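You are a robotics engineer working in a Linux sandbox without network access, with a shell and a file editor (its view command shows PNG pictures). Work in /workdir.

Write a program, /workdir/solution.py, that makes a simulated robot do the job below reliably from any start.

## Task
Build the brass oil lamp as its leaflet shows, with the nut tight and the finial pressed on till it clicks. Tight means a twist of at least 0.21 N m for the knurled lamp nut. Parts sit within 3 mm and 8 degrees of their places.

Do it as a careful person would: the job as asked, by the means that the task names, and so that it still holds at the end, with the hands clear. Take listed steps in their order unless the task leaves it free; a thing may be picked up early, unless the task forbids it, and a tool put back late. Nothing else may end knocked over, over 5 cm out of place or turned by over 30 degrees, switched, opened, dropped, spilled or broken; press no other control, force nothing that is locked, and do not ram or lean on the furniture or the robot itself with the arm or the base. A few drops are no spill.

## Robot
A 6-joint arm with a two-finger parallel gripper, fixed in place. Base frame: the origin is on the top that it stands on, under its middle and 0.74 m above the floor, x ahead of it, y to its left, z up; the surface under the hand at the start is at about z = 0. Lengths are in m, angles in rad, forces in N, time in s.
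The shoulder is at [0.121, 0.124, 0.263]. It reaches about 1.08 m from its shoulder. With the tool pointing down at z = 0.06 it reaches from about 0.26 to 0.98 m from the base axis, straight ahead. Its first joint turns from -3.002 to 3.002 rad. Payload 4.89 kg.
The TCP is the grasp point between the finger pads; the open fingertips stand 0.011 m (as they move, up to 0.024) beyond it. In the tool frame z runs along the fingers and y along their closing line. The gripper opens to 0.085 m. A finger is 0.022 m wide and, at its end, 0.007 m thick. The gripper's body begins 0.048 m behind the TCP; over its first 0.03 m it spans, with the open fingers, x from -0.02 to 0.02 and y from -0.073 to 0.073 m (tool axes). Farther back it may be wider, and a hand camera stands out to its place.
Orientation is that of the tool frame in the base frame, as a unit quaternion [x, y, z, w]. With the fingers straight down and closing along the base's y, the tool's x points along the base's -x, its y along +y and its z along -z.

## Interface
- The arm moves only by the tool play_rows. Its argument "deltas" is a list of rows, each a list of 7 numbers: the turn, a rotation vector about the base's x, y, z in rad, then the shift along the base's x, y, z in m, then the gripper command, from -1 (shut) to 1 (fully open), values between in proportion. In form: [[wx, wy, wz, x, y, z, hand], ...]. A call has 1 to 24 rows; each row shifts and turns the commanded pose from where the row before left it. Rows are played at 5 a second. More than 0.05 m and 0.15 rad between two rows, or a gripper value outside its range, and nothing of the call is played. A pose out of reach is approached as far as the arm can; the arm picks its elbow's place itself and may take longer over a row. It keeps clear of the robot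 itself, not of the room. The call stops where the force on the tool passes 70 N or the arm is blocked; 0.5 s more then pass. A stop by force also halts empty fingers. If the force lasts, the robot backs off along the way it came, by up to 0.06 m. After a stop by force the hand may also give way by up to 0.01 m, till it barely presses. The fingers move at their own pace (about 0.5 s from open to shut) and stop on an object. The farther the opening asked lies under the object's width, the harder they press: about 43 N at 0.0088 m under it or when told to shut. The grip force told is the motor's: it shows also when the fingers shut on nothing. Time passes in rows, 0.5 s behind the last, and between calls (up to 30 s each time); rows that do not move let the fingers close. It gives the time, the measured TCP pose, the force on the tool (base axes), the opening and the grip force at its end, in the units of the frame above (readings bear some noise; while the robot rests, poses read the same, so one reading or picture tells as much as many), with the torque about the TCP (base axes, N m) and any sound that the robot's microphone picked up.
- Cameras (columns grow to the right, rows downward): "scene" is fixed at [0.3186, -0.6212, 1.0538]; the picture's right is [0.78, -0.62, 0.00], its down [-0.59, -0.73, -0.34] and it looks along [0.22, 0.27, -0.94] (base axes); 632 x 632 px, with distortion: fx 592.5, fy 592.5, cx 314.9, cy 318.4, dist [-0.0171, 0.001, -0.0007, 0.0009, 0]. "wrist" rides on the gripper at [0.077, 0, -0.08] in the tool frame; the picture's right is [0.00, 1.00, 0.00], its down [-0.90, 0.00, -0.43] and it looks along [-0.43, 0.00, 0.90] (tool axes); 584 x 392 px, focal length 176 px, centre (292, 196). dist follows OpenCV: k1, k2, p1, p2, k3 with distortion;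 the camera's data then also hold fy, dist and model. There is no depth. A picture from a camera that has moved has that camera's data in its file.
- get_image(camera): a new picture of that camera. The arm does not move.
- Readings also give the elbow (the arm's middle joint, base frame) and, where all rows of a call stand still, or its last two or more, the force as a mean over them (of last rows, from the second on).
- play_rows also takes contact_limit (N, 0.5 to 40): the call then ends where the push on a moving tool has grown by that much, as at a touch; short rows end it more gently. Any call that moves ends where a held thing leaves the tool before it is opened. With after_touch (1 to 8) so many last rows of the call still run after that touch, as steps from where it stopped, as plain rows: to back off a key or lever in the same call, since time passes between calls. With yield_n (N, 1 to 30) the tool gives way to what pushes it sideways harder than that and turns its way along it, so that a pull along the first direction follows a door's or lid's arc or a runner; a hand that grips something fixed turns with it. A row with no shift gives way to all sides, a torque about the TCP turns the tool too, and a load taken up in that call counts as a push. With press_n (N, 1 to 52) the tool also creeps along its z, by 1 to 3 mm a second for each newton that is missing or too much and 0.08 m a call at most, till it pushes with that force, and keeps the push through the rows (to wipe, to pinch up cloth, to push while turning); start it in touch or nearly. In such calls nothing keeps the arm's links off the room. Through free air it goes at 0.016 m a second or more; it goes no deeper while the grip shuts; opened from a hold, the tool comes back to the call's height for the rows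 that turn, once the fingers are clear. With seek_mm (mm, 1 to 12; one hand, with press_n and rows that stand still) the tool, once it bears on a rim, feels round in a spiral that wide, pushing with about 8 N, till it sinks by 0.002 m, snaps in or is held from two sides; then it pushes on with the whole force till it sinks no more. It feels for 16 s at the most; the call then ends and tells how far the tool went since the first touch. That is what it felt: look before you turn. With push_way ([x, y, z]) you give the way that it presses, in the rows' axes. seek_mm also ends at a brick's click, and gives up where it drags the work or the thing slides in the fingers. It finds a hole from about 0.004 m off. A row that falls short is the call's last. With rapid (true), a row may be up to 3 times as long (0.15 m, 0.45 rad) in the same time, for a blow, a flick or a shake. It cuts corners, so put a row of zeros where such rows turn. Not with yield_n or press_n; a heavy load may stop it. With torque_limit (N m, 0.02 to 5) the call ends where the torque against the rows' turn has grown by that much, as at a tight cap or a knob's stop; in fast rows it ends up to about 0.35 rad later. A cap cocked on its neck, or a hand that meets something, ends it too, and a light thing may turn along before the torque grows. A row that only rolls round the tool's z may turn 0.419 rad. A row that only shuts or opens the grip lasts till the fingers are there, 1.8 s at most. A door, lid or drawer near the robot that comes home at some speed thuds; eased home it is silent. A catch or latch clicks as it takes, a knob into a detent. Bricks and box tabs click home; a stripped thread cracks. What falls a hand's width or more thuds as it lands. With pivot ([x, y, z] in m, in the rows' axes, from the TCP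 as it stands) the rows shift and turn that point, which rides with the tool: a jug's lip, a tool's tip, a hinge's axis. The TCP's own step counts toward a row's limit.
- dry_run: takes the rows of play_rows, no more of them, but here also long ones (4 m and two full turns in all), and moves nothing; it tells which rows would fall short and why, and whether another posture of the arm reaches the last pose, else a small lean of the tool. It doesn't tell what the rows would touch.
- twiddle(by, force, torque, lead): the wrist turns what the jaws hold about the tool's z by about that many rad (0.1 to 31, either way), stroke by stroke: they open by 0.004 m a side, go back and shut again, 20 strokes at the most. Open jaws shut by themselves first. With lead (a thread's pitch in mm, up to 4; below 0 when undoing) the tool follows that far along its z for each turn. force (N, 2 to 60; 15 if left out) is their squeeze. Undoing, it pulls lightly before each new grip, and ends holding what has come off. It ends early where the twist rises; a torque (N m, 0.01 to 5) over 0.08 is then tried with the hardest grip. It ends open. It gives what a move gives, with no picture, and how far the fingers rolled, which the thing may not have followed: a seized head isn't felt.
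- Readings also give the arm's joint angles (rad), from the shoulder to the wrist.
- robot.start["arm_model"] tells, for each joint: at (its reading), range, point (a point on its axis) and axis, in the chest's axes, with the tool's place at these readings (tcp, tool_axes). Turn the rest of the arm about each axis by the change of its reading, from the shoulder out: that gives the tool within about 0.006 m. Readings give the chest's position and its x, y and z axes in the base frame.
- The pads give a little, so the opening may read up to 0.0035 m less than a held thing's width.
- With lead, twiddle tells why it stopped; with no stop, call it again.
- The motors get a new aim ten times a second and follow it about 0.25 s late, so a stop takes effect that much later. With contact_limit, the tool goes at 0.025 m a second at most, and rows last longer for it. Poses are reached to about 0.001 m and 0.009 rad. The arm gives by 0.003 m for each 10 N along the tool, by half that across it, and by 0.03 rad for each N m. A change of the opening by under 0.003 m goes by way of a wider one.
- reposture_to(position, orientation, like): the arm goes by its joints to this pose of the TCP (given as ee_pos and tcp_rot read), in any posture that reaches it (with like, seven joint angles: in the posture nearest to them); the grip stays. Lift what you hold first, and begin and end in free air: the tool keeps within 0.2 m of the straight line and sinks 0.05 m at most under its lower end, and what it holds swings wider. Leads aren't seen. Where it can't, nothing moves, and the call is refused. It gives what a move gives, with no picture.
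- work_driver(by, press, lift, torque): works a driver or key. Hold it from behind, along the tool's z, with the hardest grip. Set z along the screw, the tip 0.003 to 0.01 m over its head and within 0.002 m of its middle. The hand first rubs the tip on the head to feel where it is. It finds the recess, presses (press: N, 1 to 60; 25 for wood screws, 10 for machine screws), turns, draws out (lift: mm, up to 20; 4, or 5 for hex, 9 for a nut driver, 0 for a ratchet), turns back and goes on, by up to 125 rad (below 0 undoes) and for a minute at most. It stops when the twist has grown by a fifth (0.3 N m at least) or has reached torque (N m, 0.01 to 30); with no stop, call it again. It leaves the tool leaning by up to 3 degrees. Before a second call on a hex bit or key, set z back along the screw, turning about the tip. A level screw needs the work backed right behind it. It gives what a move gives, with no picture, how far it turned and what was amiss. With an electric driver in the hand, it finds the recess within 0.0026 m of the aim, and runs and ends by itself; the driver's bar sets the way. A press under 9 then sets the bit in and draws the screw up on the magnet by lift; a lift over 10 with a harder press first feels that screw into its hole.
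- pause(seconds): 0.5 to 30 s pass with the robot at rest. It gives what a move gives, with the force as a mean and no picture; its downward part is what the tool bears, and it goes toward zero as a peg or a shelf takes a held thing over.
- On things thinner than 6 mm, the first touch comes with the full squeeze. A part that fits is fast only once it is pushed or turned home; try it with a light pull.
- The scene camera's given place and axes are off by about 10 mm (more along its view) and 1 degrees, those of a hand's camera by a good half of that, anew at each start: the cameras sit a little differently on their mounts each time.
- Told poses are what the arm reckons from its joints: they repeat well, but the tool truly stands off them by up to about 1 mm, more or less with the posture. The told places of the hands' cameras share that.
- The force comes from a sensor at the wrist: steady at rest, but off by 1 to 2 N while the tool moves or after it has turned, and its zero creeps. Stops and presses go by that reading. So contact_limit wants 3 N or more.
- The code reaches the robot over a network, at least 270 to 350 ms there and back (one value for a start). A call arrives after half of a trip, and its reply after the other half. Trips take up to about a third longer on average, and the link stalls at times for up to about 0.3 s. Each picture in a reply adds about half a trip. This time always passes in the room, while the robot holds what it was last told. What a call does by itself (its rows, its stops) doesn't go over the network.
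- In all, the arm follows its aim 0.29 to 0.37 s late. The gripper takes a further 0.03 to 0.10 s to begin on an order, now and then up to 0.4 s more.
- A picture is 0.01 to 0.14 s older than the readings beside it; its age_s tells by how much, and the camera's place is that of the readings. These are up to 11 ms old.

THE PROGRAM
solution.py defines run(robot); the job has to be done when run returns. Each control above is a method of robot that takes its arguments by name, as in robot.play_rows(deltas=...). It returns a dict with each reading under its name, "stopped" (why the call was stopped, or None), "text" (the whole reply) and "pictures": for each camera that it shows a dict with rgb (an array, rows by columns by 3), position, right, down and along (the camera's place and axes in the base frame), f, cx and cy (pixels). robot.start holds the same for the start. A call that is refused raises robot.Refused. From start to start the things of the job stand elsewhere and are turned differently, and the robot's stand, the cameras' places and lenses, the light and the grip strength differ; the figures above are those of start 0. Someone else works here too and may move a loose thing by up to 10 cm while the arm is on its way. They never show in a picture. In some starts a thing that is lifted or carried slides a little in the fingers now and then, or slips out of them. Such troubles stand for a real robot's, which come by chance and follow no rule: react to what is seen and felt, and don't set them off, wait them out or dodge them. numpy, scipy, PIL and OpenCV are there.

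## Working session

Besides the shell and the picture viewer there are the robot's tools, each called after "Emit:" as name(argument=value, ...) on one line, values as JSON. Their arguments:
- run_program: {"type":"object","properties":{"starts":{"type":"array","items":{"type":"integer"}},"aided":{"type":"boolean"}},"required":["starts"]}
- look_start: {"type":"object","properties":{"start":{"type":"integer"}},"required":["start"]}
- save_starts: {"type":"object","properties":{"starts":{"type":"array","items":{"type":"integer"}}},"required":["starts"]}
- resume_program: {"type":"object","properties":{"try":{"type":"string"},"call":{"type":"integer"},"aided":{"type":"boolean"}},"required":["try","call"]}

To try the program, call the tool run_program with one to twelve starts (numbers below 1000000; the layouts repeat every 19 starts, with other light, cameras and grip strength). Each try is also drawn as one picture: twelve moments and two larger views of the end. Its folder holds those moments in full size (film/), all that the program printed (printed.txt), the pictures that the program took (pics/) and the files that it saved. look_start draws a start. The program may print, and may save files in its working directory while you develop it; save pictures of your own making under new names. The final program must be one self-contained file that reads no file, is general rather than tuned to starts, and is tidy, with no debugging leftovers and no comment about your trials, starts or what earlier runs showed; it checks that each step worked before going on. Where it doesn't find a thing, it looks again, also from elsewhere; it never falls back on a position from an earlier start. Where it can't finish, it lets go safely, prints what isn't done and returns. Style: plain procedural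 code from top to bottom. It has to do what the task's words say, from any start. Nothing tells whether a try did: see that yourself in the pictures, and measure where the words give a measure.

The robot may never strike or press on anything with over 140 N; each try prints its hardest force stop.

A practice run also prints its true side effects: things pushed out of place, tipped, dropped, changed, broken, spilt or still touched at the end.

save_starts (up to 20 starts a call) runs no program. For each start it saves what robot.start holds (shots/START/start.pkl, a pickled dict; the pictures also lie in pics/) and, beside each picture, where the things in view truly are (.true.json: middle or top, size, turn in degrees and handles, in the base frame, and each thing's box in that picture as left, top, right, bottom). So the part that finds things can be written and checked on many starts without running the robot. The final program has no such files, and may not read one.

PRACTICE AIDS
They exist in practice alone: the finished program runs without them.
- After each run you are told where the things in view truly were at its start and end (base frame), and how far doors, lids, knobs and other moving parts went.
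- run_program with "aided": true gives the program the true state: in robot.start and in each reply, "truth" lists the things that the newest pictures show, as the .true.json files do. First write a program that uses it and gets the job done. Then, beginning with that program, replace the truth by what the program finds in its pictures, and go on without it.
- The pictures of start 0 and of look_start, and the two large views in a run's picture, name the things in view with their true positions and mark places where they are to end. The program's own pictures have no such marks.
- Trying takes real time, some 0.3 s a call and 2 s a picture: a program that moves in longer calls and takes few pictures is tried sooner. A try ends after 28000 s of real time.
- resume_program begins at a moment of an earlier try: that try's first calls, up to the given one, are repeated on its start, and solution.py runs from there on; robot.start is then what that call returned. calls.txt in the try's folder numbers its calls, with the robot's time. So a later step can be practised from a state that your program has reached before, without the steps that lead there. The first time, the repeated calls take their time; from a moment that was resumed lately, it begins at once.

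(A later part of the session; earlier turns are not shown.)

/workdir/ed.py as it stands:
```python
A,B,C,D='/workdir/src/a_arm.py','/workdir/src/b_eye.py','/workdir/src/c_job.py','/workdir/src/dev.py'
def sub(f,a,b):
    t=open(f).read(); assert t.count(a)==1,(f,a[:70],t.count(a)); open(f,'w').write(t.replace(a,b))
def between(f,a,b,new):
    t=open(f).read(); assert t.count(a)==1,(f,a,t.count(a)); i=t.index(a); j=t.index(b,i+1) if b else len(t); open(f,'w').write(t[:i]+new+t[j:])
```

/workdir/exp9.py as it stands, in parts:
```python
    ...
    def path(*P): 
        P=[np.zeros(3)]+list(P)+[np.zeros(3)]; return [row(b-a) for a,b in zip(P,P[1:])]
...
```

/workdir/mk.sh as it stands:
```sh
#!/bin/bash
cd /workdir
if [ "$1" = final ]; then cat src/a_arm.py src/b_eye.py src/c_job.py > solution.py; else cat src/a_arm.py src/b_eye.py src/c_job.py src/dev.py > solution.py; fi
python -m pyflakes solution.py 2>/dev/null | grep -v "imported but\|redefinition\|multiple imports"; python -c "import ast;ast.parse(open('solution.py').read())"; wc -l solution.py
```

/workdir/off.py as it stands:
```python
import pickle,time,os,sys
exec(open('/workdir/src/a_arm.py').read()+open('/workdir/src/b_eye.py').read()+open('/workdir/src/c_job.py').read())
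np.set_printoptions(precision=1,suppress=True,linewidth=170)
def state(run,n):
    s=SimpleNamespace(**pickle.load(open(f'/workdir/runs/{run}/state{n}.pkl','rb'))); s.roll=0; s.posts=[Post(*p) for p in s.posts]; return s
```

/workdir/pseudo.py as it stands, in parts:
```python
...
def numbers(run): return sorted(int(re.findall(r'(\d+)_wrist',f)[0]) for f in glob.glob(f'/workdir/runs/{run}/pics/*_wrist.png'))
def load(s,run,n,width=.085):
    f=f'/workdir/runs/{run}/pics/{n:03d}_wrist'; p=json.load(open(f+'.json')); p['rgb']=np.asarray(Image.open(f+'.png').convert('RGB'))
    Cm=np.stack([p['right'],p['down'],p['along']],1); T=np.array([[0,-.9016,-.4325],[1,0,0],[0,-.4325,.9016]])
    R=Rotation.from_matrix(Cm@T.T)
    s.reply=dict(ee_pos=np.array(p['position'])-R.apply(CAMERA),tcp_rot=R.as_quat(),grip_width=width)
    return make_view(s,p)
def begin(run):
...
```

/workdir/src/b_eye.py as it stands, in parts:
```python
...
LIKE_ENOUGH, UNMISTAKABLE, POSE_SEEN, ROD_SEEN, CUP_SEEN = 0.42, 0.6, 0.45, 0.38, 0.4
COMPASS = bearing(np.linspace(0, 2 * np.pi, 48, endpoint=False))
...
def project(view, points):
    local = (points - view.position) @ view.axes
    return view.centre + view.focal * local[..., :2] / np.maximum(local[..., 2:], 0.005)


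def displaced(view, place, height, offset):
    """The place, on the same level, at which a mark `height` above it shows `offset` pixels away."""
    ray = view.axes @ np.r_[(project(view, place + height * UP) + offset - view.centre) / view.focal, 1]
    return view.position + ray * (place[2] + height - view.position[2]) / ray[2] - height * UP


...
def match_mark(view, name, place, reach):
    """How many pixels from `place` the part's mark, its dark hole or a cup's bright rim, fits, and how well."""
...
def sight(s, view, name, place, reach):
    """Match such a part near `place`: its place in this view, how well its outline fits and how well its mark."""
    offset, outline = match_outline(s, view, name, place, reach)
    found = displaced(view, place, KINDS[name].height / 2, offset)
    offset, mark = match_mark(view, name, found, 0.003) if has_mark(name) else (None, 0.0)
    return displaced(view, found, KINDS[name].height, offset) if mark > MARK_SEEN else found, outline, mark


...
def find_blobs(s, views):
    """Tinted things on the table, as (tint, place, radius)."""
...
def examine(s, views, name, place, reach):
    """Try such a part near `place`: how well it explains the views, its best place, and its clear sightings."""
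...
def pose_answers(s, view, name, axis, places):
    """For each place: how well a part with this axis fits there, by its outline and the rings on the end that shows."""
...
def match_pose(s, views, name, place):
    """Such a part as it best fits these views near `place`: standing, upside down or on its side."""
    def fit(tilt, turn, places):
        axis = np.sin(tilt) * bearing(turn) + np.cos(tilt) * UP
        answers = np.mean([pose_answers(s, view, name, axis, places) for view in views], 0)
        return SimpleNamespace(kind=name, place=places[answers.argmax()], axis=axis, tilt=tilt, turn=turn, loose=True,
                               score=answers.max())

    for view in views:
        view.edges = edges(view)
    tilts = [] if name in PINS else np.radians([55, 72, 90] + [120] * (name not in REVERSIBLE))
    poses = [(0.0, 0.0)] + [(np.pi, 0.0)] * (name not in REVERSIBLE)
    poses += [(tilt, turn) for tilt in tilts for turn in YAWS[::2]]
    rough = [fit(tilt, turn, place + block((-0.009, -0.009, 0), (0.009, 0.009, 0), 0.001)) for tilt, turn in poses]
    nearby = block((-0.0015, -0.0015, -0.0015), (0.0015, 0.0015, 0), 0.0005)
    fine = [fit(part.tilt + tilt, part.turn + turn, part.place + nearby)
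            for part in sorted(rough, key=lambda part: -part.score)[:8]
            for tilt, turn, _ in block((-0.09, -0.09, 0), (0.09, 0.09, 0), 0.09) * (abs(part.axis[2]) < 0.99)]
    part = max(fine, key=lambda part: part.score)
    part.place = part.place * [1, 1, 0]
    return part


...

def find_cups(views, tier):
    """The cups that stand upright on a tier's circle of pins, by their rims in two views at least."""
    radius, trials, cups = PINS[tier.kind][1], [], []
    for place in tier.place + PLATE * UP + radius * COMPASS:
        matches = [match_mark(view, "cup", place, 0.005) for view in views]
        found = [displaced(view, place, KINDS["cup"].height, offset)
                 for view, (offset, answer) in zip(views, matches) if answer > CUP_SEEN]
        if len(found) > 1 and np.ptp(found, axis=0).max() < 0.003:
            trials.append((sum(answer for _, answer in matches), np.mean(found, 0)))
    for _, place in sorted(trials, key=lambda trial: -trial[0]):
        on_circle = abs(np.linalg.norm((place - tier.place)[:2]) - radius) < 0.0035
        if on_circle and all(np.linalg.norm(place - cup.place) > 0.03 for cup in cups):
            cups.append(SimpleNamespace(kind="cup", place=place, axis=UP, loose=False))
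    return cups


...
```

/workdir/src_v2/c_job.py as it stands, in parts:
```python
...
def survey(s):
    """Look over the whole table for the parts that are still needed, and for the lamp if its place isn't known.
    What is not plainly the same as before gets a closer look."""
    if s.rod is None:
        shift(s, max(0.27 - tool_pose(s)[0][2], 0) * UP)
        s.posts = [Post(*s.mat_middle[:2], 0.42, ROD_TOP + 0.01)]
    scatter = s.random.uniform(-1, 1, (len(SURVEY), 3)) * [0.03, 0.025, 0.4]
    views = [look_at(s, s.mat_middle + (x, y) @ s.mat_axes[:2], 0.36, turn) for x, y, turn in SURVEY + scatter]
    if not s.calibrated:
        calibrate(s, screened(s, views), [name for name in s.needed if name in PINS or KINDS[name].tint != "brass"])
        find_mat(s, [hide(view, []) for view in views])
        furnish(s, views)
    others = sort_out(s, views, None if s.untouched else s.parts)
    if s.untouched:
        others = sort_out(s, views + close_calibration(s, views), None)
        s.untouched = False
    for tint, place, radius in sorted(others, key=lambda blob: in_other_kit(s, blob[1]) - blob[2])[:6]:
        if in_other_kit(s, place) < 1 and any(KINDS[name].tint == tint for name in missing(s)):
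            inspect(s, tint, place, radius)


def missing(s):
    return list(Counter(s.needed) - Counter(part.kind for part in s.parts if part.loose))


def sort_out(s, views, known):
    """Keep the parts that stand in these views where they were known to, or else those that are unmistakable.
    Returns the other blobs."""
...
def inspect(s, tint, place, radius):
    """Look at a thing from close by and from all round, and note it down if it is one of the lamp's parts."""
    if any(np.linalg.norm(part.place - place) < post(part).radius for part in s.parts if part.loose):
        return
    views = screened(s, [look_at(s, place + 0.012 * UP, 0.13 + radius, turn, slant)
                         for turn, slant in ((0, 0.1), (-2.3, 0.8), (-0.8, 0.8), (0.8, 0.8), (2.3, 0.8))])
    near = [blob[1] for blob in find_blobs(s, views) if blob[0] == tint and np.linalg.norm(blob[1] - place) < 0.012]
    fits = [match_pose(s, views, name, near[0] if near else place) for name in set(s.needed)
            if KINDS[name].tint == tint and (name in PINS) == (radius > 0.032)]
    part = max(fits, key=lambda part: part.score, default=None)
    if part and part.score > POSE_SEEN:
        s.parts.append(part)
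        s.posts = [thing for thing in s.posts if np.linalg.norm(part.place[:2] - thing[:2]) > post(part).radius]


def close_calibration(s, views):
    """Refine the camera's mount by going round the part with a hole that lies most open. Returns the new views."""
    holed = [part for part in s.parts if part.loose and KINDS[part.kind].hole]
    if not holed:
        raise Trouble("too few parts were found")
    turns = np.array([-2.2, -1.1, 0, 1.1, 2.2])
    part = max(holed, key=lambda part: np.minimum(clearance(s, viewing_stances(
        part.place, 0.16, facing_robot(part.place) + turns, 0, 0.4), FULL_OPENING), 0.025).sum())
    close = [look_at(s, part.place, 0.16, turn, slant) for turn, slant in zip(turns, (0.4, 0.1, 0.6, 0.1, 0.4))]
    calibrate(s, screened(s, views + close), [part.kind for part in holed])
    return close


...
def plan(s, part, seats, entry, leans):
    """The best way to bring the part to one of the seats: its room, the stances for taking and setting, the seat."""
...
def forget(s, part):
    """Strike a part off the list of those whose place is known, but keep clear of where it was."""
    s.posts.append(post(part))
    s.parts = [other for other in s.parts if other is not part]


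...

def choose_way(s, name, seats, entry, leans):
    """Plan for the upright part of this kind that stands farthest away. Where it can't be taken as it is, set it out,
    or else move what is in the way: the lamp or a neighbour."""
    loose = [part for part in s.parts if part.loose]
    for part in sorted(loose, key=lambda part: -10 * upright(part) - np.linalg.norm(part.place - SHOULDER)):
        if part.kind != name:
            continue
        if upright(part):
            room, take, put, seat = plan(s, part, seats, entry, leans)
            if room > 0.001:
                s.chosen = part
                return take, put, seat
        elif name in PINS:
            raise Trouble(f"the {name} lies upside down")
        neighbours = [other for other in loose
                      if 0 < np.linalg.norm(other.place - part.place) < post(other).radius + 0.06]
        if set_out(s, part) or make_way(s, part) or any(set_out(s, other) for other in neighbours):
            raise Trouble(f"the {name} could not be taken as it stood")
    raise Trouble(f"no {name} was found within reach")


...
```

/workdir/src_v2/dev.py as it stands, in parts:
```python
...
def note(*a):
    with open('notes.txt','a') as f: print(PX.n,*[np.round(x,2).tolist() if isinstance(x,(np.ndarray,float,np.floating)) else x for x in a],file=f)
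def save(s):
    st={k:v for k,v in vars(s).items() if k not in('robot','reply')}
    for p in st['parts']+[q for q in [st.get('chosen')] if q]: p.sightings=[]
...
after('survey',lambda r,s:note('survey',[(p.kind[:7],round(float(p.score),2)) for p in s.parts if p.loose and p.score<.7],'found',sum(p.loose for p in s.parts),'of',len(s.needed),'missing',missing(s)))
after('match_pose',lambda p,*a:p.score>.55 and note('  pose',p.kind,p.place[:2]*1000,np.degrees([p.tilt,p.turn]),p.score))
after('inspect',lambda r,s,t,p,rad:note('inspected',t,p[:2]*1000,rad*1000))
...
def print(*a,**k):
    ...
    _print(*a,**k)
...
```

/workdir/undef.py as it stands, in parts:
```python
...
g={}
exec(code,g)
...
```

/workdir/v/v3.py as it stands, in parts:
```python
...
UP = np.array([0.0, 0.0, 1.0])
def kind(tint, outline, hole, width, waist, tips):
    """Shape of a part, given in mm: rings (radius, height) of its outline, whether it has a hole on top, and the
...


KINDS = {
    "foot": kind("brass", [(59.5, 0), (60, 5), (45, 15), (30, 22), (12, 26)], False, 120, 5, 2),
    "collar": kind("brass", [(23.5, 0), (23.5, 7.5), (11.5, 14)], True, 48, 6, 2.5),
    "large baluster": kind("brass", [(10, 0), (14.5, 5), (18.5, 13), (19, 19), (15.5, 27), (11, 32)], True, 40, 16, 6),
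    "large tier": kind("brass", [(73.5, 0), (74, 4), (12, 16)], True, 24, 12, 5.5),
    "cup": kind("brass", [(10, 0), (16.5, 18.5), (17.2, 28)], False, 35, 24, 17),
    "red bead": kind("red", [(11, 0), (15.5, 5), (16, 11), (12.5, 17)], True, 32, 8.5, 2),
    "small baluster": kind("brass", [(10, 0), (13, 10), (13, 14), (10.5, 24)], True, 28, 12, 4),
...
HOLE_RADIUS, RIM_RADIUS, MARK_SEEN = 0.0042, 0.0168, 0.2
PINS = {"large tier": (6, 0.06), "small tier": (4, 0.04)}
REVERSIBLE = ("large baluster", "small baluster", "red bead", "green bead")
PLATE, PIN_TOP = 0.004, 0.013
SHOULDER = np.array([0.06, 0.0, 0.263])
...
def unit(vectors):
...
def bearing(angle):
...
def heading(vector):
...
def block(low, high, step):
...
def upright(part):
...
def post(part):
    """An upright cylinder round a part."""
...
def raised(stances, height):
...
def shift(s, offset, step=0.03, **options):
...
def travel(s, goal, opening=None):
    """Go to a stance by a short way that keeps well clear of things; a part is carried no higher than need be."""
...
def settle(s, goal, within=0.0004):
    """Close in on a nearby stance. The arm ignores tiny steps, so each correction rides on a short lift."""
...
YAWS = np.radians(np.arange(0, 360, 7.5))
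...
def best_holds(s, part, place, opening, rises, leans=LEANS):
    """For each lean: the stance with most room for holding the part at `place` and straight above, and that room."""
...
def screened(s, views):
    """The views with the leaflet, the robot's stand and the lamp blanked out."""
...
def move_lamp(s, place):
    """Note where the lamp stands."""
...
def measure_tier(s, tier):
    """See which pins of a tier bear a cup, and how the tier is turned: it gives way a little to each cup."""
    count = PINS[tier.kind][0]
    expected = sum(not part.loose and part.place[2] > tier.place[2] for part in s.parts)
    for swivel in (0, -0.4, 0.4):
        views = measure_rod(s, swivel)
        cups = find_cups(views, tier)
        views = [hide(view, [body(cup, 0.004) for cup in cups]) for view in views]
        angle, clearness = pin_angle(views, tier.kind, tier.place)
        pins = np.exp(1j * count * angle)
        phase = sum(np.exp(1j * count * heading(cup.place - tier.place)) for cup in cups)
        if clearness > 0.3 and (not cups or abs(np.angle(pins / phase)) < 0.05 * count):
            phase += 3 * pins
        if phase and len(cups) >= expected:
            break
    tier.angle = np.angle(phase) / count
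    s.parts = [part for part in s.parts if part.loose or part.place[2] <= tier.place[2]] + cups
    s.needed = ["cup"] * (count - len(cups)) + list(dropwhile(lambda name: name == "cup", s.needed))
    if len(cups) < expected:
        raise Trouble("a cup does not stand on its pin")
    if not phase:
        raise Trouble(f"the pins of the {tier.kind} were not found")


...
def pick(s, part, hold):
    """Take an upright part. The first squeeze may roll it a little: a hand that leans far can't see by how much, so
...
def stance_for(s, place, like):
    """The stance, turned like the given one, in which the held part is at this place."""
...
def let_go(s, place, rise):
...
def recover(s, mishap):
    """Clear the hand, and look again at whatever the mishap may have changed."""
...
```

```bash
cd /workdir && python - <<'E'
from ed import *
between(B,'def find_cups(views, tier):','    for _, place in sorted(trials, key=lambda trial: -trial[0]):','''def find_cups(views, tier, expected):
    """The cups that stand upright on a tier's circle of pins. A rim has to show clearly in two views, or, where a
    cup is expected, faintly in all."""
    radius, trials, cups = PINS[tier.kind][1], [], []
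    searches = [(place, CUP_SEEN, 2) for place in tier.place + PLATE * UP + radius * COMPASS]
    for place, bar, count in searches + [(cup.place, MARK_SEEN, len(views)) for cup in expected]:
        matches = [match_mark(view, "cup", place, 0.005) for view in views]
        found = [displaced(view, place, KINDS["cup"].height, offset)
                 for view, (offset, answer) in zip(views, matches) if answer > bar]
        if len(found) >= count and np.ptp(found, axis=0).max() < 0.003:
            trials.append((sum(answer for _, answer in matches), np.mean(found, 0)))
''')
sub(C,"    expected = sum(not part.loose and part.place[2] > tier.place[2] for part in s.parts)\n","    expected = [part for part in s.parts if not part.loose and part.place[2] > tier.place[2]]\n")
sub(C,"cups = find_cups(views, tier)","cups = find_cups(views, tier, expected)")
sub(C,"if phase and len(cups) >= expected:","if phase and len(cups) >= len(expected):")
sub(C,"    if len(cups) < expected:","    if len(cups) < len(expected):")
E
cat > t23.py <<'E'
exec(open('/workdir/pseudo.py').read())
run='037_start91'; s=SimpleNamespace(**pickle.load(open('v/s91.pkl','rb')))
tier=SimpleNamespace(kind='large tier',place=np.array([.5991,-.2832,.072]),axis=UP,loose=False)
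exp=[SimpleNamespace(place=tier.place+PLATE*UP+.06*bearing(np.radians(a))) for a in (-9,51,111,171,-69,-129)]
for ns in ((530,533,535),(555,557,559),(563,565,567),(569,571,573),(605,607,609)):
    print(ns,sorted(round(np.degrees(heading(c.place-tier.place))) for c in find_cups([load(s,run,n) for n in ns],tier,exp)))
move_lamp(s,tier.place)
SV=[load(s,run,n) for n in (489,491,496,498,500,502,504)]
V=screened(s,[load(s,run,n) for n in (506,509,511,513,516)])
aim=V[0].position+V[0].axes@[0,0,0]; B_=find_blobs(s,V); b=min(B_,key=lambda b:np.linalg.norm((b[1]-np.mean([v.position for v in V[1:]],0))[:2])); print(b[1]*1000,b[2])
sb=min(find_blobs(s,screened(s,SV)),key=lambda q:np.linalg.norm(q[1]-b[1])); print('survey blob',sb[1]*1000,sb[2],'examine',examine(s,SV,'cup',sb[1],.005)[:2])
print('known',[p.place*1000 for p in s.parts if np.linalg.norm(p.place-b[1])<.03])
for name in ('cup','small baluster','finial','nut'):
    p=match_pose(s,V,name,b[1]); print(name,p.place*1000,np.degrees(p.tilt).round(),round(p.score,2))
for h in np.arange(.008,.0201,.001):
    P=b[1]+h*UP+block((-.006,-.006,0),(.006,.006,0),.0005); a=np.mean([pose_answers(s,v,'cup',UP,P) for v in V],0)
    m=[sight(s,v,'cup',P[a.argmax()],.002)[1:] for v in V]
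    print('h %.0f'%(h*1000),round(a.max(),2),P[a.argmax()]*1000,'examine',round(examine(s,V,'cup',P[a.argmax()],.005)[0],2),np.array(m).round(2).tolist())
E
python t23.py | cut -c1-200
```

```text
(530, 533, 535) [-10, 51, 111, 172]
(555, 557, 559) [-70, -10, 50, 110, 171]
(563, 565, 567) [-70, -10, 50, 110, 171]
(569, 571, 573) [-70, -10, 50, 110, 171]
(605, 607, 609) [-70, -10, 50, 111, 171]Traceback (most recent call last):
  File "/workdir/t23.py", line 8, in <module>
    SV=[load(s,run,n) for n in (489,491,496,498,500,502,504)]
        ~~~~^^^^^^^^^
  File "<string>", line 7, in load
FileNotFoundError: [Errno 2] No such file or directory: '/workdir/runs/037_start91/pics/496_wrist.json'
```

```bash
cd /workdir && sed -i 's/for n in (489,491,496,498,500,502,504)\]/for n in numbers(run) if 489<=n<=504]/' t23.py && python t23.py | tail -19 | cut -c1-200
```

```text
survey blob [ 744.4 -456.2    0. ] 0.01712704 examine (np.float64(0.2654886112665327), array([ 0.7, -0.5,  0. ]))
known [array([ 741.2, -457.8,    0. ])]
cup [ 740.5 -457.4   -0. ] 0.0 0.56
small baluster [ 740.  -457.4    0. ] 85.0 0.38
finial [ 736.5 -461.4   -0. ] 72.0 0.41
nut [ 740.5 -458.4    0. ] 0.0 0.42
h 8 0.33 [ 741.5 -457.9    8. ] examine 0.17 [[0.38, 0.28], [0.29, 0.39], [0.37, 0.2], [0.35, 0.12], [0.27, 0.37]]
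h 9 0.33 [ 741.5 -457.9    9. ] examine 0.18 [[0.39, 0.28], [0.23, 0.47], [0.36, 0.08], [0.35, 0.12], [0.26, 0.4]]
h 10 0.31 [ 741.5 -457.9   10. ] examine 0.18 [[0.41, 0.3], [0.24, 0.49], [0.3, 0.08], [0.33, 0.11], [0.23, 0.4]]
h 11 0.3 [ 741.5 -459.4   11. ] examine 0.16 [[0.43, 0.32], [0.22, 0.49], [0.26, 0.09], [0.3, 0.49], [0.24, 0.41]]
h 12 0.3 [ 741.5 -458.9   12. ] examine 0.17 [[0.46, 0.33], [0.22, 0.0], [0.25, 0.59], [0.24, 0.54], [0.21, 0.42]]
h 13 0.32 [ 741.5 -458.4   13. ] examine 0.18 [[0.51, 0.34], [0.2, 0.0], [0.25, 0.69], [0.21, 0.6], [0.2, 0.85]]
h 14 0.31 [ 741.5 -458.9   14. ] examine 0.39 [[0.55, 0.32], [0.16, 0.0], [0.18, 0.0], [0.2, 0.62], [0.19, 0.84]]
h 15 0.31 [ 741.5 -458.4   15. ] examine 0.7 [[0.62, 0.36], [0.18, 0.0], [0.18, 0.0], [0.19, 0.0], [0.14, 0.0]]
h 16 0.33 [ 741.  -458.4   16. ] examine 0.64 [[0.7, 0.43], [0.18, 0.0], [0.19, 0.0], [0.2, 0.0], [0.13, 0.0]]
h 17 0.35 [ 741.  -457.9   17. ] examine 1.04 [[0.76, 0.47], [0.18, 0.0], [0.2, 0.0], [0.21, 0.0], [0.11, 0.0]]
h 18 0.34 [ 741.  -457.9   18. ] examine 1.08 [[0.78, 0.51], [0.0, 0.0], [0.22, 0.0], [0.21, 0.0], [0.16, 0.0]]
h 19 0.34 [ 740.5 -457.9   19. ] examine 1.07 [[0.77, 0.53], [0.0, 0.0], [0.21, 0.0], [0.21, 0.0], [0.15, 0.0]]
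h 20 0.32 [ 740.  -457.4   20. ] examine 0.99 [[0.69, 0.53], [0.0, 0.0], [0.21, 0.0], [0.19, 0.0], [0.0, 0.0]]
```

```bash
cd /workdir && python - <<'E'
from ed import *
sub(A,'''    "red bead": kind(''','''    "nested cups": kind("brass", [(10, 0), (16.5, 18.5), (17.2, 28), (17.2, 46)], False, 35, 42, 35),
    "red bead": kind(''')
sub(B,'''    tilts = [] if name in PINS else np.radians([55, 72, 90] + [120] * (name not in REVERSIBLE))
    poses = [(0.0, 0.0)] + [(np.pi, 0.0)] * (name not in REVERSIBLE)
    poses += [(tilt, turn) for tilt in tilts for turn in YAWS[::2]]
''','''    tilts = [] if name in PINS else np.radians([55, 72, 90] + [120] * (name not in REVERSIBLE))
    fallen = [(np.pi, 0.0)] * (name not in REVERSIBLE) + [(tilt, turn) for tilt in tilts for turn in YAWS[::2]]
    poses = [(0.0, 0.0)] + fallen * (name != "nested cups")
''')
between(C,'    fits = [match_pose(s, views, name, near[0] if near else place) for name in set(s.needed)','def close_calibration(s, views):','''    names = set(s.needed + ["nested cups"] * (s.needed.count("cup") > 1))
    fits = [match_pose(s, views, name, near[0] if near else place) for name in names
            if KINDS[name].tint == tint and (name in PINS) == (radius > 0.032)]
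    part = max(fits, key=lambda part: part.score, default=None)
    if part and part.score > POSE_SEEN:
        s.parts += single_parts(part)
        s.posts = [thing for thing in s.posts if np.linalg.norm(part.place[:2] - thing[:2]) > post(part).radius]


def single_parts(part):
    """The part itself, or, where one cup has fallen into another, those two."""
    if part.kind != "nested cups":
        return [part]
    return [SimpleNamespace(kind="cup", place=part.place + height * UP, axis=UP, loose=True, score=part.score)
            for height in (KINDS[part.kind].height - KINDS["cup"].height, 0)]


''')
between(C,'def choose_way(s, name, seats, entry, leans):','            room, take, put, seat = plan(','''def choose_way(s, name, seats, entry, leans):
    """Plan for the upright part of this kind that stands farthest away, but first lift a cup out of another. Where
    a part can't be taken as it is, set it out, or else move what is in the way: the lamp or a neighbour."""
    def urgency(part):
        return 100 * part.place[2] + 10 * upright(part) + np.linalg.norm(part.place - SHOULDER)

    loose = [part for part in s.parts if part.loose]
    for part in sorted(loose, key=urgency, reverse=True):
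        if part.kind != name:
            continue
        if upright(part) and part.place[2] < 0.005:
''')
E
sed -n '/^def choose_way/,/^# ---/p' src/c_job.py; cat tipdata.py | head -30
cat > t24.py <<'E'
exec(open('/workdir/pseudo.py').read())
# scores of the nested hypothesis against the other kinds, on every close inspection in the unaided runs
runs=sorted(os.path.basename(d) for d in glob.glob('runs/03[578]_start*'))[int(sys.argv[1])::2]
for run in runs:
    N=numbers(run); J={n:json.load(open(f'runs/{run}/pics/{n:03d}_wrist.json')) for n in N}
    sets=[]; i=20
    while i+4<len(N):
        P=np.array([J[n]['position'] for n in N[i:i+5]]); A_=np.array([J[n]['along'] for n in N[i:i+5]])
        if .145<P[0,2]<.18 and np.ptp(P[1:,2])<.004 and .1<P[1,2]<.13 and (A_[:,2]<-.85).all(): sets.append(N[i:i+5]); i+=5
        else: i+=1
    if not sets: continue
    try: s=begin(run)
    except Exception: continue
    s.parts=[]; s.rod=None
    for ns in sets[:6]:
        V=screened(s,[load(s,run,n) for n in ns])
        g=V[0].told_position+.0146*unit(V[0].told_axes[:,2]*[1,1,0]); g[2]=0
        near=[b for b in find_blobs(s,V) if b[0]=='brass' and np.linalg.norm(b[1]-g)<.012]
        if not near: continue
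        fits={k:match_pose(s,V,k,near[0][1]) for k in ('cup','large baluster','small baluster','collar','nut','finial','nested cups')}
        b=max((k for k in fits if k!='nested cups'),key=lambda k:fits[k].score)
        print(run,ns[0],b,round(np.degrees(fits[b].tilt)),'%.2f'%fits[b].score,'nested %.2f'%fits['nested cups'].score,flush=True)
E
(OMP_NUM_THREADS=1 timeout 560 python t24.py 0 > v/t24_0.txt 2>&1 &); OMP_NUM_THREADS=1 timeout 560 python t24.py 1 > v/t24_1.txt 2>&1; sleep 10; cat v/t24_[01].txt | awk '{print substr($1,10),$2,$3,$(NF-3),$(NF-2),$NF}' | paste - - - | cut -c1-150
```

```text
def choose_way(s, name, seats, entry, leans):
    """Plan for the upright part of this kind that stands farthest away, but first lift a cup out of another. Where
    a part can't be taken as it is, set it out, or else move what is in the way: the lamp or a neighbour."""
    def urgency(part):
        return 100 * part.place[2] + 10 * upright(part) + np.linalg.norm(part.place - SHOULDER)

    loose = [part for part in s.parts if part.loose]
    for part in sorted(loose, key=urgency, reverse=True):
        if part.kind != name:
            continue
        if upright(part) and part.place[2] < 0.005:
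            room, take, put, seat = plan(s, part, seats, entry, leans)
            if room > 0.001:
                s.chosen = part
                return take, put, seat
        elif name in PINS:
            raise Trouble(f"the {name} lies upside down")
        neighbours = [other for other in loose
                      if 0 < np.linalg.norm(other.place - part.place) < post(other).radius + 0.06]
        if set_out(s, part) or make_way(s, part) or any(set_out(s, other) for other in neighbours):
            raise Trouble(f"the {name} could not be taken as it stood")
    raise Trouble(f"no {name} was found within reach")


# ---------------------------------------------------------------- setting parts on the lamp
exec(open('/workdir/tv.py').read()+open('/workdir/src/c_job.py').read())
import glob
def tipsets(run):
    st=pickle.load(open(sorted(glob.glob(f'runs/{run}/state*.pkl'),key=lambda f:int(f.split('state')[1][:-4]))[0],'rb')); s=SimpleNamespace(**st)
    tips=[l for l in open(f'runs/{run}/notes.txt') if l.split()[1]=='tip']
    P=[o for o in rl.pics(run) if o['tag'].endswith(':look_at') or o['tag'].endswith(':look_at<run')]
    out=[]
    for k in range(0,len(P)-5,6):
        G=P[k:k+6]; name=G[0]['tag'].split(':')[0]
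        l=[t for t in tips if int(t.split()[0])<G[0]['n']][-1]; place=np.array(eval(l[l.rindex('['):]))/1000
        V=[]
        for o in G: s.reply=o['reply']; V.append(make_view(s,rl.pic(o)))
        T=[t for o in G for t in o['truth'] if TN[name] in t['name'] and np.linalg.norm(np.array(t['centre'])-place)<.08]
        out.append((name,place,V,T[0] if T else None))
    return s,out
if __name__=='__main__':
    import sys
    ims=[]
    for run in sys.argv[1:]:
        s,S=tipsets(run)
        for name,place,V,T in S:
            print(run,name,T and (np.round((np.array(T['centre'])-place)*1000),T['tilt'],T['yaw']))
            p=np.array(T['centre']) if T else place+.012*UP
            ims+= [crop(v,p,32,2)[0] for v in V]
    rl.sheet(ims,W=1560)
60 644 nut 0 1.42 0.23	71 242 cup 0 0.83 0.44	80 668 cup 0 1.28 0.43
91 506 cup 0 0.56 0.60	128 330 cup 0 1.21 0.41	62 547 cup 180 1.13 0.15
62 693 cup 72 0.94 0.15	62 741 cup 0 1.05 0.44	70 490 cup 72 0.91 0.16
70 644 cup 0 0.93 0.43	70 670 cup 72 0.91 0.17	70 856 cup 72 0.89 0.20
70 869 cup 180 0.97 0.14	70 951 cup 0 1.06 0.45	72 670 cup 72 1.08 0.16
72 718 cup 0 1.23 0.44	72 815 cup 180 1.16 0.13	72 860 cup 180 1.17 0.14
72 907 cup 180 1.17 0.12	72 955 cup 180 1.17 0.12	90 261 cup 0 1.05 0.44
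123 659 cup 72 0.93 0.13	123 704 cup 72 0.92 0.08	123 751 cup 0 1.23 0.41
```

```bash
cd /workdir && cat > t25.py <<'E'
exec(open('/workdir/pseudo.py').read())
run='037_start91'; s=SimpleNamespace(**pickle.load(open('v/s91.pkl','rb'))); s.parts=[]; s.rod=None
V=screened(s,[load(s,run,n) for n in (506,509,511,513,516)]); g=np.array([.741,-.458,0])
for H in (40,41,42,43,44,45,46,47,48):
    KINDS['nested cups']=kind("brass", [(10, 0), (16.5, 18.5), (17.2, 28), (17.2, H)], False, 35, 42, 35)
    p=match_pose(s,V,'nested cups',g); print(H,round(p.score,2),p.place*1000,[round(float(pose_answers(s,v,'nested cups',UP,p.place[None])[0]),2) for v in V])
out=Image.new('RGB',(400*5,400))
for i,(v,n) in enumerate(zip(V,(506,509,511,513,516))):
    c=project(v,g+.02*UP); im=np.asarray(Image.open(f'runs/{run}/pics/{n}_wrist.png').convert('RGB')); x0,y0=int(c[0]-50),int(c[1]-50)
    im=cv2.resize(im[y0:y0+100,x0:x0+100],(400,400),interpolation=cv2.INTER_CUBIC).copy()
    for r,h,col in ((.01,0,(255,0,0)),(.0172,.028,(0,255,0)),(.0172,.043,(0,255,255)),(.0172,.046,(255,0,255))):
        for q in (project(v,g+r*COMPASS+h*UP)-(x0,y0)+.5)*4: cv2.circle(im,(int(q[0]),int(q[1])),1,col,-1)
    out.paste(Image.fromarray(im),(i*400,0))
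out.save('v/a.png')
E
python t25.py
```

```text
40 0.56 [ 741.5 -458.     0. ] [1.08, 0.44, 0.39, 0.41, 0.51]
41 0.6 [ 741.5 -458.     0. ] [1.13, 0.49, 0.44, 0.44, 0.51]
42 0.6 [ 741. -458.    0.] [1.14, 0.51, 0.45, 0.43, 0.5]
43 0.59 [ 741.  -457.5   -0. ] [1.19, 0.48, 0.41, 0.42, 0.47]
44 0.61 [ 741. -458.    0.] [1.29, 0.47, 0.42, 0.41, 0.48]
45 0.62 [ 740.5 -458.    -0. ] [1.42, 0.44, 0.41, 0.39, 0.42]
46 0.6 [ 740.5 -458.    -0. ] [1.45, 0.4, 0.36, 0.32, 0.39]
47 0.57 [ 740.5 -457.5   -0. ] [1.44, 0.41, 0.32, 0.31, 0.36]
48 0.58 [ 740.5 -457.5   -0. ] [1.43, 0.41, 0.34, 0.32, 0.37]
```

View /workdir/v/a.png

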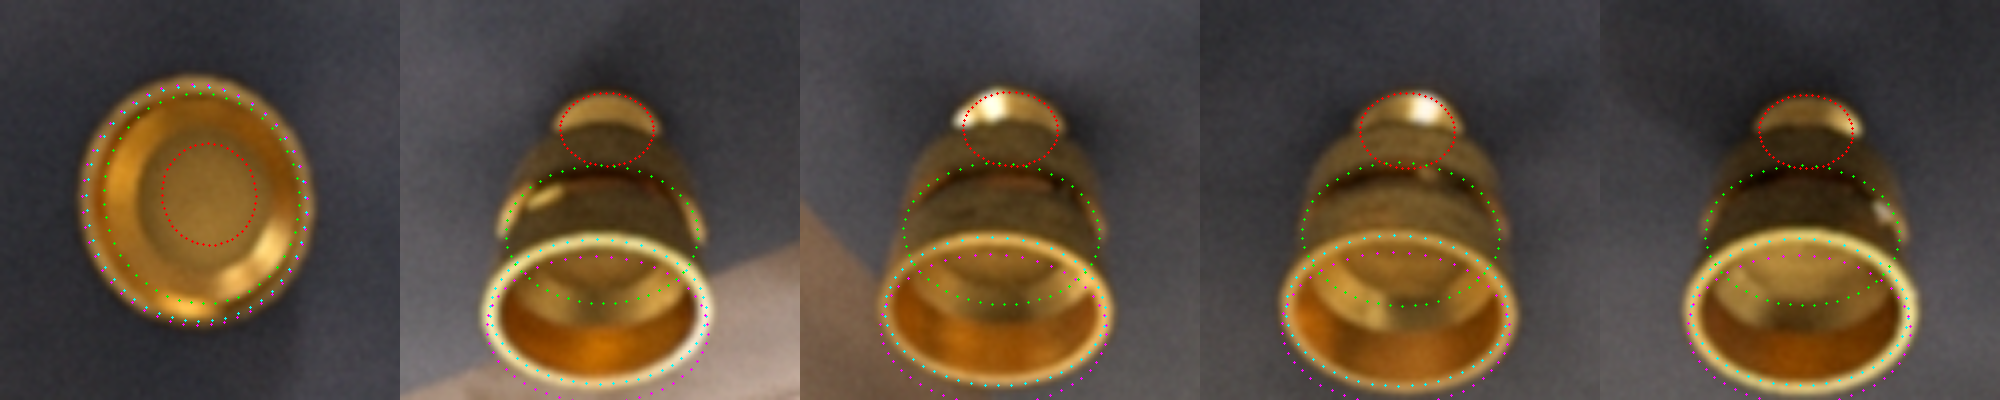

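```bash
cd /workdir && python - <<'E'
exec(open('/workdir/pseudo.py').read())
run='037_start91'; s=SimpleNamespace(**pickle.load(open('v/s91.pkl','rb'))); s.parts=[]; s.rod=None
V=screened(s,[load(s,run,n) for n in (506,509,511,513,516)]); g=np.array([.741,-.458,0])
for r0,r in ((10,17.2),(10,17.6),(10,18),(10.5,17.6),(10.5,18),(10.5,18.4)):
    KINDS['nested cups']=kind("brass", [(r0, 0), (16.5, 18.5), (r, 28), (r, 43)], False, 35, 39, 32)
    p=match_pose(s,V,'nested cups',g); print(r0,r,round(p.score,2),p.place*1000)
E
sed -n '/^_run=run/,$p' src/dev.py | tail -9; grep "==" runs/034_start39/notes.txt | head -12 | cut -c1-40 | paste - - - -
```

```text
10 17.2 0.59 [ 741.  -457.5   -0. ]
10 17.6 0.65 [ 740.5 -458.    -0. ]
10 18 0.67 [ 741. -458.   -0.]
10.5 17.6 0.65 [ 740.5 -458.     0. ]
10.5 18 0.67 [ 741. -458.    0.]
10.5 18.4 0.64 [ 741. -458.    0.]
    s.posts=[Post(*p) for p in s.posts]; s.command=s.reply['grip_width']; s.drags=getattr(s,'drags',0)
    s.solids[0]=solid(np.eye(3), np.zeros(3), np.subtract(STAND[0], 0.012), np.add(STAND[1], 0.012))
    play(s,[np.zeros(6)])
    try:
        if top_part(s).kind in PINS and not hasattr(top_part(s),'angle'): measure_tier(s,top_part(s))
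        if cfg.get('mishap'): recover(s,cfg['mishap'])
        for _ in range(cfg.get('steps',99)):
            if s.needed: add_part(s)
    except (Trouble,DeadEnd) as t: print('Stopped',t)
3 == collar t 15.3 cpu 3	72 == large baluster t 186.3 cpu 30	102 == large tier t 244.4 cpu 32	141 == cup t 318.6 cpu 35
169 == cup t 373.8 cpu 39	196 == cup t 429.9 cpu 44	221 == cup t 482.8 cpu 48	248 == cup t 538.5 cpu 51
272 == cup t 588.2 cpu 55	301 == red bead t 649.1 cpu 58	336 == small baluster t 716.1 cpu 60	371 == small tier t 780.1 cpu 62
```

```bash
cd /workdir && python - <<'E'
from ed import *
sub(A,'[(10, 0), (16.5, 18.5), (17.2, 28), (17.2, 46)], False, 35, 42, 35)','[(10, 0), (16.5, 18.5), (17.8, 28), (17.8, 43)], False, 35, 39, 32)')
sub(D,"        if cfg.get('mishap'): recover(s,cfg['mishap'])\n","""        if cfg.get('nest'):
            s.roll=0; cups=[(best_holds(s,p,p.place,.051,[.03,.08],[0])[0],p) for p in s.parts if p.loose and p.kind=='cup']
            cups=sorted([c for c in cups if c[0][0]>.004],key=lambda c:np.linalg.norm(c[1].place-SHOULDER))
            (ha,a),(hb,b)=cups[0],cups[cfg['nest']]; s.chosen=a; pick(s,a,ha[1]); goal=stance_for(s,b.place+.021*UP,hb[1])
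            travel(s,raised(goal,.06)); settle(s,raised(goal,.03)); shift(s,-.03*UP,step=.005); let_go(s,a.place,.08); note('nested at',b.place*1000)
        if cfg.get('mishap'): recover(s,cfg['mishap'])
""")
sub(D,"p.score>.55 and note","(p.score>.55 or 'nest' in p.kind) and note")
E
for r in 39 57 40; do grep "== cup" runs/034_start$r/notes.txt | head -2 | cut -c1-40 | paste - -; done; ./mk.sh; python undef.py
```

```text
141 == cup t 318.6 cpu 35	169 == cup t 373.8 cpu 39
153 == cup t 352.2 cpu 47	179 == cup t 409.5 cpu 52
137 == cup t 321.5 cpu 34	169 == cup t 386.0 cpu 39
1694 solution.py
unused os
unused traceback
long lines [1626, 1630, 1635, 1651, 1652, 1655, 1659, 1660, 1676, 1677, 1680, 1690]
```

```bash
cd /workdir && echo '[{"try":"034_start39","call":141,"nest":2,"mishap":"slipped","steps":2},{"try":"034_start57","call":153,"nest":5,"mishap":"slipped","steps":2}]' > resume.json
```

```text
(no output)
```

Emit:
resume_program(try="034_start39", call=141, aided=true)

```text
start 39: the program ran to its end; ended at 513 s after 91 calls; force stops 0; side effects: none; picture: runs/039_start39/film.png
truly, at the start (base frame, m): lamp foot middle [0.622, -0.291, 0.1], turned -143.0 degrees; wide brass collar middle [0.462, -0.421, 0.007], turned 57.0 degrees; large baluster middle [0.668, -0.606, 0.016], turned 79.0 degrees; large lamp tier middle [0.329, -0.156, 0.008], turned 17.0 degrees; oil cup middle [0.633, -0.471, 0.014], turned -169.0 degrees; oil cup middle [0.793, -0.207, 0.014], turned 153.0 degrees; oil cup middle [0.808, -0.344, 0.014], turned -72.0 degrees; oil cup middle [0.688, -0.191, 0.014], turned -23.0 degrees; oil cup middle [0.798, -0.487, 0.014], turned 107.0 degrees; oil cup middle [0.838, -0.424, 0.014], turned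 118.0 degrees; red enamel bead middle [0.647, -0.142, 0.009], turned -63.0 degrees; small baluster middle [0.986, -0.504, 0.012], turned 100.0 degrees; small lamp tier middle [0.517, -0.052, 0.008], turned 161.0 degrees; oil cup middle [0.543, -0.465, 0.014], turned 114.0 degrees; oil cup middle [0.973, -0.355, 0.014], turned -124.0 degrees; oil cup middle [0.774, -0.271, 0.014], turned -144.0 degrees
truly, at the end (base frame, m): lamp foot middle [0.622, -0.291, 0.1], turned -143.0 degrees; large lamp tier middle [0.622, -0.291, 0.08], turned 76.0 degrees; oil cup middle [0.633, -0.472, 0.014], turned -169.0 degrees; oil cup middle [0.793, -0.207, 0.014], turned 153.0 degrees; oil cup middle [0.808, -0.344, 0.014], turned -72.0 degrees; oil cup middle [0.632, -0.472, 0.029], turned 28.0 degrees; oil cup middle [0.798, -0.487, 0.014], turned 107.0 degrees; oil cup middle [0.664, -0.248, 0.09], turned 147.0 degrees; red enamel bead middle [0.647, -0.142, 0.009], turned -63.0 degrees; small baluster middle [0.986, -0.504, 0.012], turned 100.0 degrees; small lamp tier middle [0.517, -0.052, 0.008], turned 161.0 degrees; oil cup middle [0.543, -0.465, 0.014], turned 114.0 degrees; oil cup middle [0.679, -0.306, 0.09], turned 130.0 degrees; oil cup middle [0.774, -0.271, 0.014], turned -144.0 degrees; oil cup middle [0.883, -0.323, 0.014], turned 177.0 degrees; green enamel bead middle [0.471, 0.061, 0.009], turned 90.0 degrees
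```

Emit:
resume_program(try="034_start57", call=153, aided=true)

```text
start 57: the program ran to its end; ended at 872 s after 216 calls; force stops 0; side effects: none; picture: runs/040_start57/film.png
truly, at the start (base frame, m): lamp foot middle [0.617, -0.26, 0.1], turned -45.0 degrees; wide brass collar middle [0.591, -0.046, 0.007], turned 96.0 degrees; large baluster middle [0.85, -0.374, 0.016], turned 67.0 degrees; large lamp tier middle [0.435, -0.095, 0.008], turned -42.0 degrees; oil cup middle [0.808, -0.295, 0.014], turned 137.0 degrees; oil cup middle [0.757, -0.676, 0.014], turned -58.0 degrees; oil cup middle [0.613, -0.413, 0.014], turned 125.0 degrees; oil cup middle [0.489, -0.37, 0.014], turned 88.0 degrees; oil cup middle [0.633, -0.578, 0.014], turned -145.0 degrees; oil cup middle [0.751, -0.45, 0.014], turned -72.0 degrees; red enamel bead middle [0.729, -0.162, 0.009], turned -81.0 degrees; small baluster middle [0.792, -0.222, 0.012], turned 155.0 degrees; small lamp tier middle [0.517, 0.095, 0.008], turned -35.0 degrees; oil cup middle [0.637, -0.141, 0.014], turned -5.0 degrees; oil cup middle [0.746, -0.367, 0.014], turned -115.0 degrees; oil cup middle [0.882, -0.507, 0.014], turned -158.0 degrees
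truly, at the end (base frame, m): lamp foot middle [0.616, -0.26, 0.1], turned -45.0 degrees; large lamp tier middle [0.616, -0.261, 0.08], turned -15.0 degrees; oil cup middle [0.808, -0.296, 0.014], turned 137.0 degrees; oil cup middle [0.632, -0.203, 0.09], turned -98.0 degrees; oil cup middle [0.613, -0.413, 0.014], turned 125.0 degrees; oil cup middle [0.525, -0.052, 0.014], turned -60.0 degrees; oil cup middle [0.633, -0.578, 0.014], turned -145.0 degrees; oil cup middle [0.751, -0.45, 0.014], turned -72.0 degrees; red enamel bead middle [0.729, -0.162, 0.009], turned -81.0 degrees; small baluster middle [0.792, -0.222, 0.012], turned 155.0 degrees; small lamp tier middle [0.517, 0.095, 0.008], turned -35.0 degrees; oil cup middle [0.637, -0.141, 0.014], turned -5.0 degrees; oil cup middle [0.746, -0.367, 0.014], turned -115.0 degrees; oil cup middle [0.674, -0.246, 0.09], turned 110.0 degrees; oil cup middle [0.528, -0.518, 0.014], turned 69.0 degrees; green enamel bead middle [0.367, -0.246, 0.009], turned 105.0 degrees
Looking again: the cup could not be taken as it stood.
Looking again: the arm was stopped on its way (stopped in row 11: the held thing left the tool; the commanded pose is now the measured one).
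```

```bash
cd /workdir; for r in 039_start39 040_start57; do echo "=== $r"; grep "nested\|set out\|PRINT\|pose\|==\|plan\|survey\|inspected" runs/$r/notes.txt | cut -c1-190; done
```

```text
=== 039_start39
158 nested at [633.98, -472.6, 0.0]
175 survey [('cup', 0.61), ('cup', 0.51)] found 16 of 17 missing ['cup']
181 == cup t 407.3 cpu 7
181 plan cup [974.19, -355.8] room 8.98 lean 18.0 yaws [157.5, 52.5]
205 == cup t 455.9 cpu 10
205 plan cup [838.86, -425.14] room 9.03 lean 0.0 yaws [142.5, 172.5]
=== 040_start57
184 nested at [807.14, -295.63, 0.0]
214   pose nested cups [807.02, -295.25] [0.0, 0.0] 0.75
214   pose cup [807.02, -295.75] [0.0, 0.0] 0.62
214 inspected brass [810.14, -297.7] 16.719999313354492
214 survey [('finial', 0.52)] found 17 of 17 missing []
221 == cup t 509.2 cpu 14
232 set out cup [526.46, -53.31] [7.5, 0.0] [157.27, 0.25]
232 PRINT Looking again: the cup could not be taken as it stood.
260   pose nested cups [524.46, -52.31] [0.0, 0.0] 0.42
260   pose cup [524.46, -52.31] [0.0, 0.0] 1.33
260 inspected brass [523.56, -50.56] 17.18000030517578
260 survey [('cup', 0.54), ('finial', 0.53)] found 17 of 17 missing []
267 plan cup [756.47, -676.03] room 9.0 lean 12.0 yaws [142.5, 75.0]
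279 PRINT Looking again: the arm was stopped on its way (stopped in row 11: the held thing left the tool; the commanded pose is now the measured one).
306   pose nested cups [721.37, -640.6] [0.0, 0.0] 0.43
306   pose cup [720.87, -640.6] [0.0, 0.0] 1.23
306 inspected brass [726.01, -650.75] 19.209999084472656
306 survey [('finial', 0.56)] found 17 of 17 missing []
313 plan cup [881.95, -507.38] room 9.0 lean 12.0 yaws [142.5, 52.5]
342 == cup t 814.7 cpu 48
342 plan cup [720.87, -640.6] room 9.02 lean 6.0 yaws [127.5, 127.5]
```

```bash
cd /workdir && python - <<'E'
from ed import *
sub(C,'''            inspect(s, tint, place, radius)


def missing(s):''','''            inspect(s, tint, place, radius)
    # A lost cup may have fallen into one of the others.
    for cup in sorted((part for part in s.parts if part.loose and part.kind == "cup"), key=lambda cup: cup.score)[:3]:
        if "cup" in missing(s):
            forget(s, cup)
            inspect(s, "brass", cup.place, KINDS["cup"].radius)


def missing(s):''')
E
./mk.sh; echo '[{"try":"034_start39","call":141,"nest":2,"mishap":"slipped","steps":1}]' > resume.json; grep -n "score" src/c_job.py | cut -c1-140
```

```text
1699 solution.py
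106:    for cup in sorted((part for part in s.parts if part.loose and part.kind == "cup"), key=lambda cup: cup.score)[:3]:
128:    parts = [part for part in parts if part.loose and (part.score > UNMISTAKABLE if known is None else any(
147:    part = max(fits, key=lambda part: part.score, default=None)
148:    if part and part.score > POSE_SEEN:
157:    return [SimpleNamespace(kind="cup", place=part.place + height * UP, axis=UP, loose=True, score=part.score)
282:        score, place, part.sightings = examine(s, views, part.kind, part.place, 0.003 if second else 0.012)
283:        if (score < LIKE_ENOUGH or (shape.hole and not part.sightings)
```

Emit:
resume_program(try="034_start39", call=141, aided=true)

```text
start 39: the program ran to its end; ended at 637 s after 122 calls; force stops 0; side effects: none; picture: runs/041_start39/film.png
truly, at the start (base frame, m): lamp foot middle [0.622, -0.291, 0.1], turned -143.0 degrees; wide brass collar middle [0.462, -0.421, 0.007], turned 57.0 degrees; large baluster middle [0.668, -0.606, 0.016], turned 79.0 degrees; large lamp tier middle [0.329, -0.156, 0.008], turned 17.0 degrees; oil cup middle [0.633, -0.471, 0.014], turned -169.0 degrees; oil cup middle [0.793, -0.207, 0.014], turned 153.0 degrees; oil cup middle [0.808, -0.344, 0.014], turned -72.0 degrees; oil cup middle [0.688, -0.191, 0.014], turned -23.0 degrees; oil cup middle [0.798, -0.487, 0.014], turned 107.0 degrees; oil cup middle [0.838, -0.424, 0.014], turned 118.0 degrees; red enamel bead middle [0.647, -0.142, 0.009], turned -63.0 degrees; small baluster middle [0.986, -0.504, 0.012], turned 100.0 degrees; small lamp tier middle [0.517, -0.052, 0.008], turned 161.0 degrees; oil cup middle [0.543, -0.465, 0.014], turned 114.0 degrees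; oil cup middle [0.973, -0.355, 0.014], turned -124.0 degrees; oil cup middle [0.774, -0.271, 0.014], turned -144.0 degrees
truly, at the end (base frame, m): lamp foot middle [0.622, -0.291, 0.1], turned -143.0 degrees; large lamp tier middle [0.622, -0.291, 0.08], turned 76.0 degrees; oil cup middle [0.633, -0.471, 0.014], turned -169.0 degrees; oil cup middle [0.793, -0.207, 0.014], turned 153.0 degrees; oil cup middle [0.808, -0.344, 0.014], turned -72.0 degrees; oil cup middle [0.376, -0.199, 0.014], turned -100.0 degrees; oil cup middle [0.798, -0.487, 0.014], turned 107.0 degrees; oil cup middle [0.838, -0.424, 0.014], turned 118.0 degrees; red enamel bead middle [0.647, -0.142, 0.009], turned -63.0 degrees; small baluster middle [0.986, -0.504, 0.012], turned 100.0 degrees; small lamp tier middle [0.517, -0.052, 0.008], turned 161.0 degrees; oil cup middle [0.543, -0.465, 0.014], turned 114.0 degrees; oil cup middle [0.679, -0.305, 0.09], turned 130.0 degrees; oil cup middle [0.774, -0.271, 0.014], turned -144.0 degrees; oil cup middle [0.883, -0.323, 0.014], turned 177.0 degrees; green enamel bead middle [0.471, 0.061, 0.009], turned 90.0 degrees
Looking again: the cup could not be taken as it stood.
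```

```bash
cd /workdir && grep "nested\|set out\|PRINT\|pose cup\|survey" runs/041_start39/notes.txt | cut -c1-120; ./mk.sh final && python undef.py; cp solution.py final_v3.py; rm -rf src_v3; cp -r src src_v3; md5sum solution.py; grep -n "open(\|truth\|pickle" solution.py; diff final_v2.py final_v3.py | grep -c '^[<>]'; timeout 400 python replay.py solution.py 034_start39 v/new39.pkl | tail -2; python - <<'E'
import pickle,numpy as np
a,b=(pickle.load(open(f'/workdir/v/{n}39.pkl','rb')) for n in('old','new'))
print(len(a),len(b),'max diff',max(abs(x[1]-y[1]).max() for x,y in zip(a,b) if x[1].shape==y[1].shape),sum(x[1].shape!=y[1].shape for x,y in zip(a,b)))
E
```

```text
158 nested at [633.98, -472.6, 0.0]
186   pose nested cups [632.58, -472.07] [0.0, 0.0] 0.7
186   pose cup [632.58, -472.07] [0.0, 0.0] 0.67
186 survey [('cup', 0.58)] found 17 of 17 missing []
204 set out cup [375.76, -198.83] [255.0, 0.0] [127.28, -0.31]
204 PRINT Looking again: the cup could not be taken as it stood.
232   pose nested cups [376.64, -199.78] [0.0, 0.0] 0.36
232   pose cup [376.64, -200.28] [0.0, 0.0] 0.99
232 survey [] found 17 of 17 missing []
1616 solution.py
long lines []
fee822f931cf01e2e2298cb5ac3aec60  solution.py
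85
The lamp is built.
calls 603 peak 257 cpu 71
603 603 max diff 1.1560034692825738e-05 0
```

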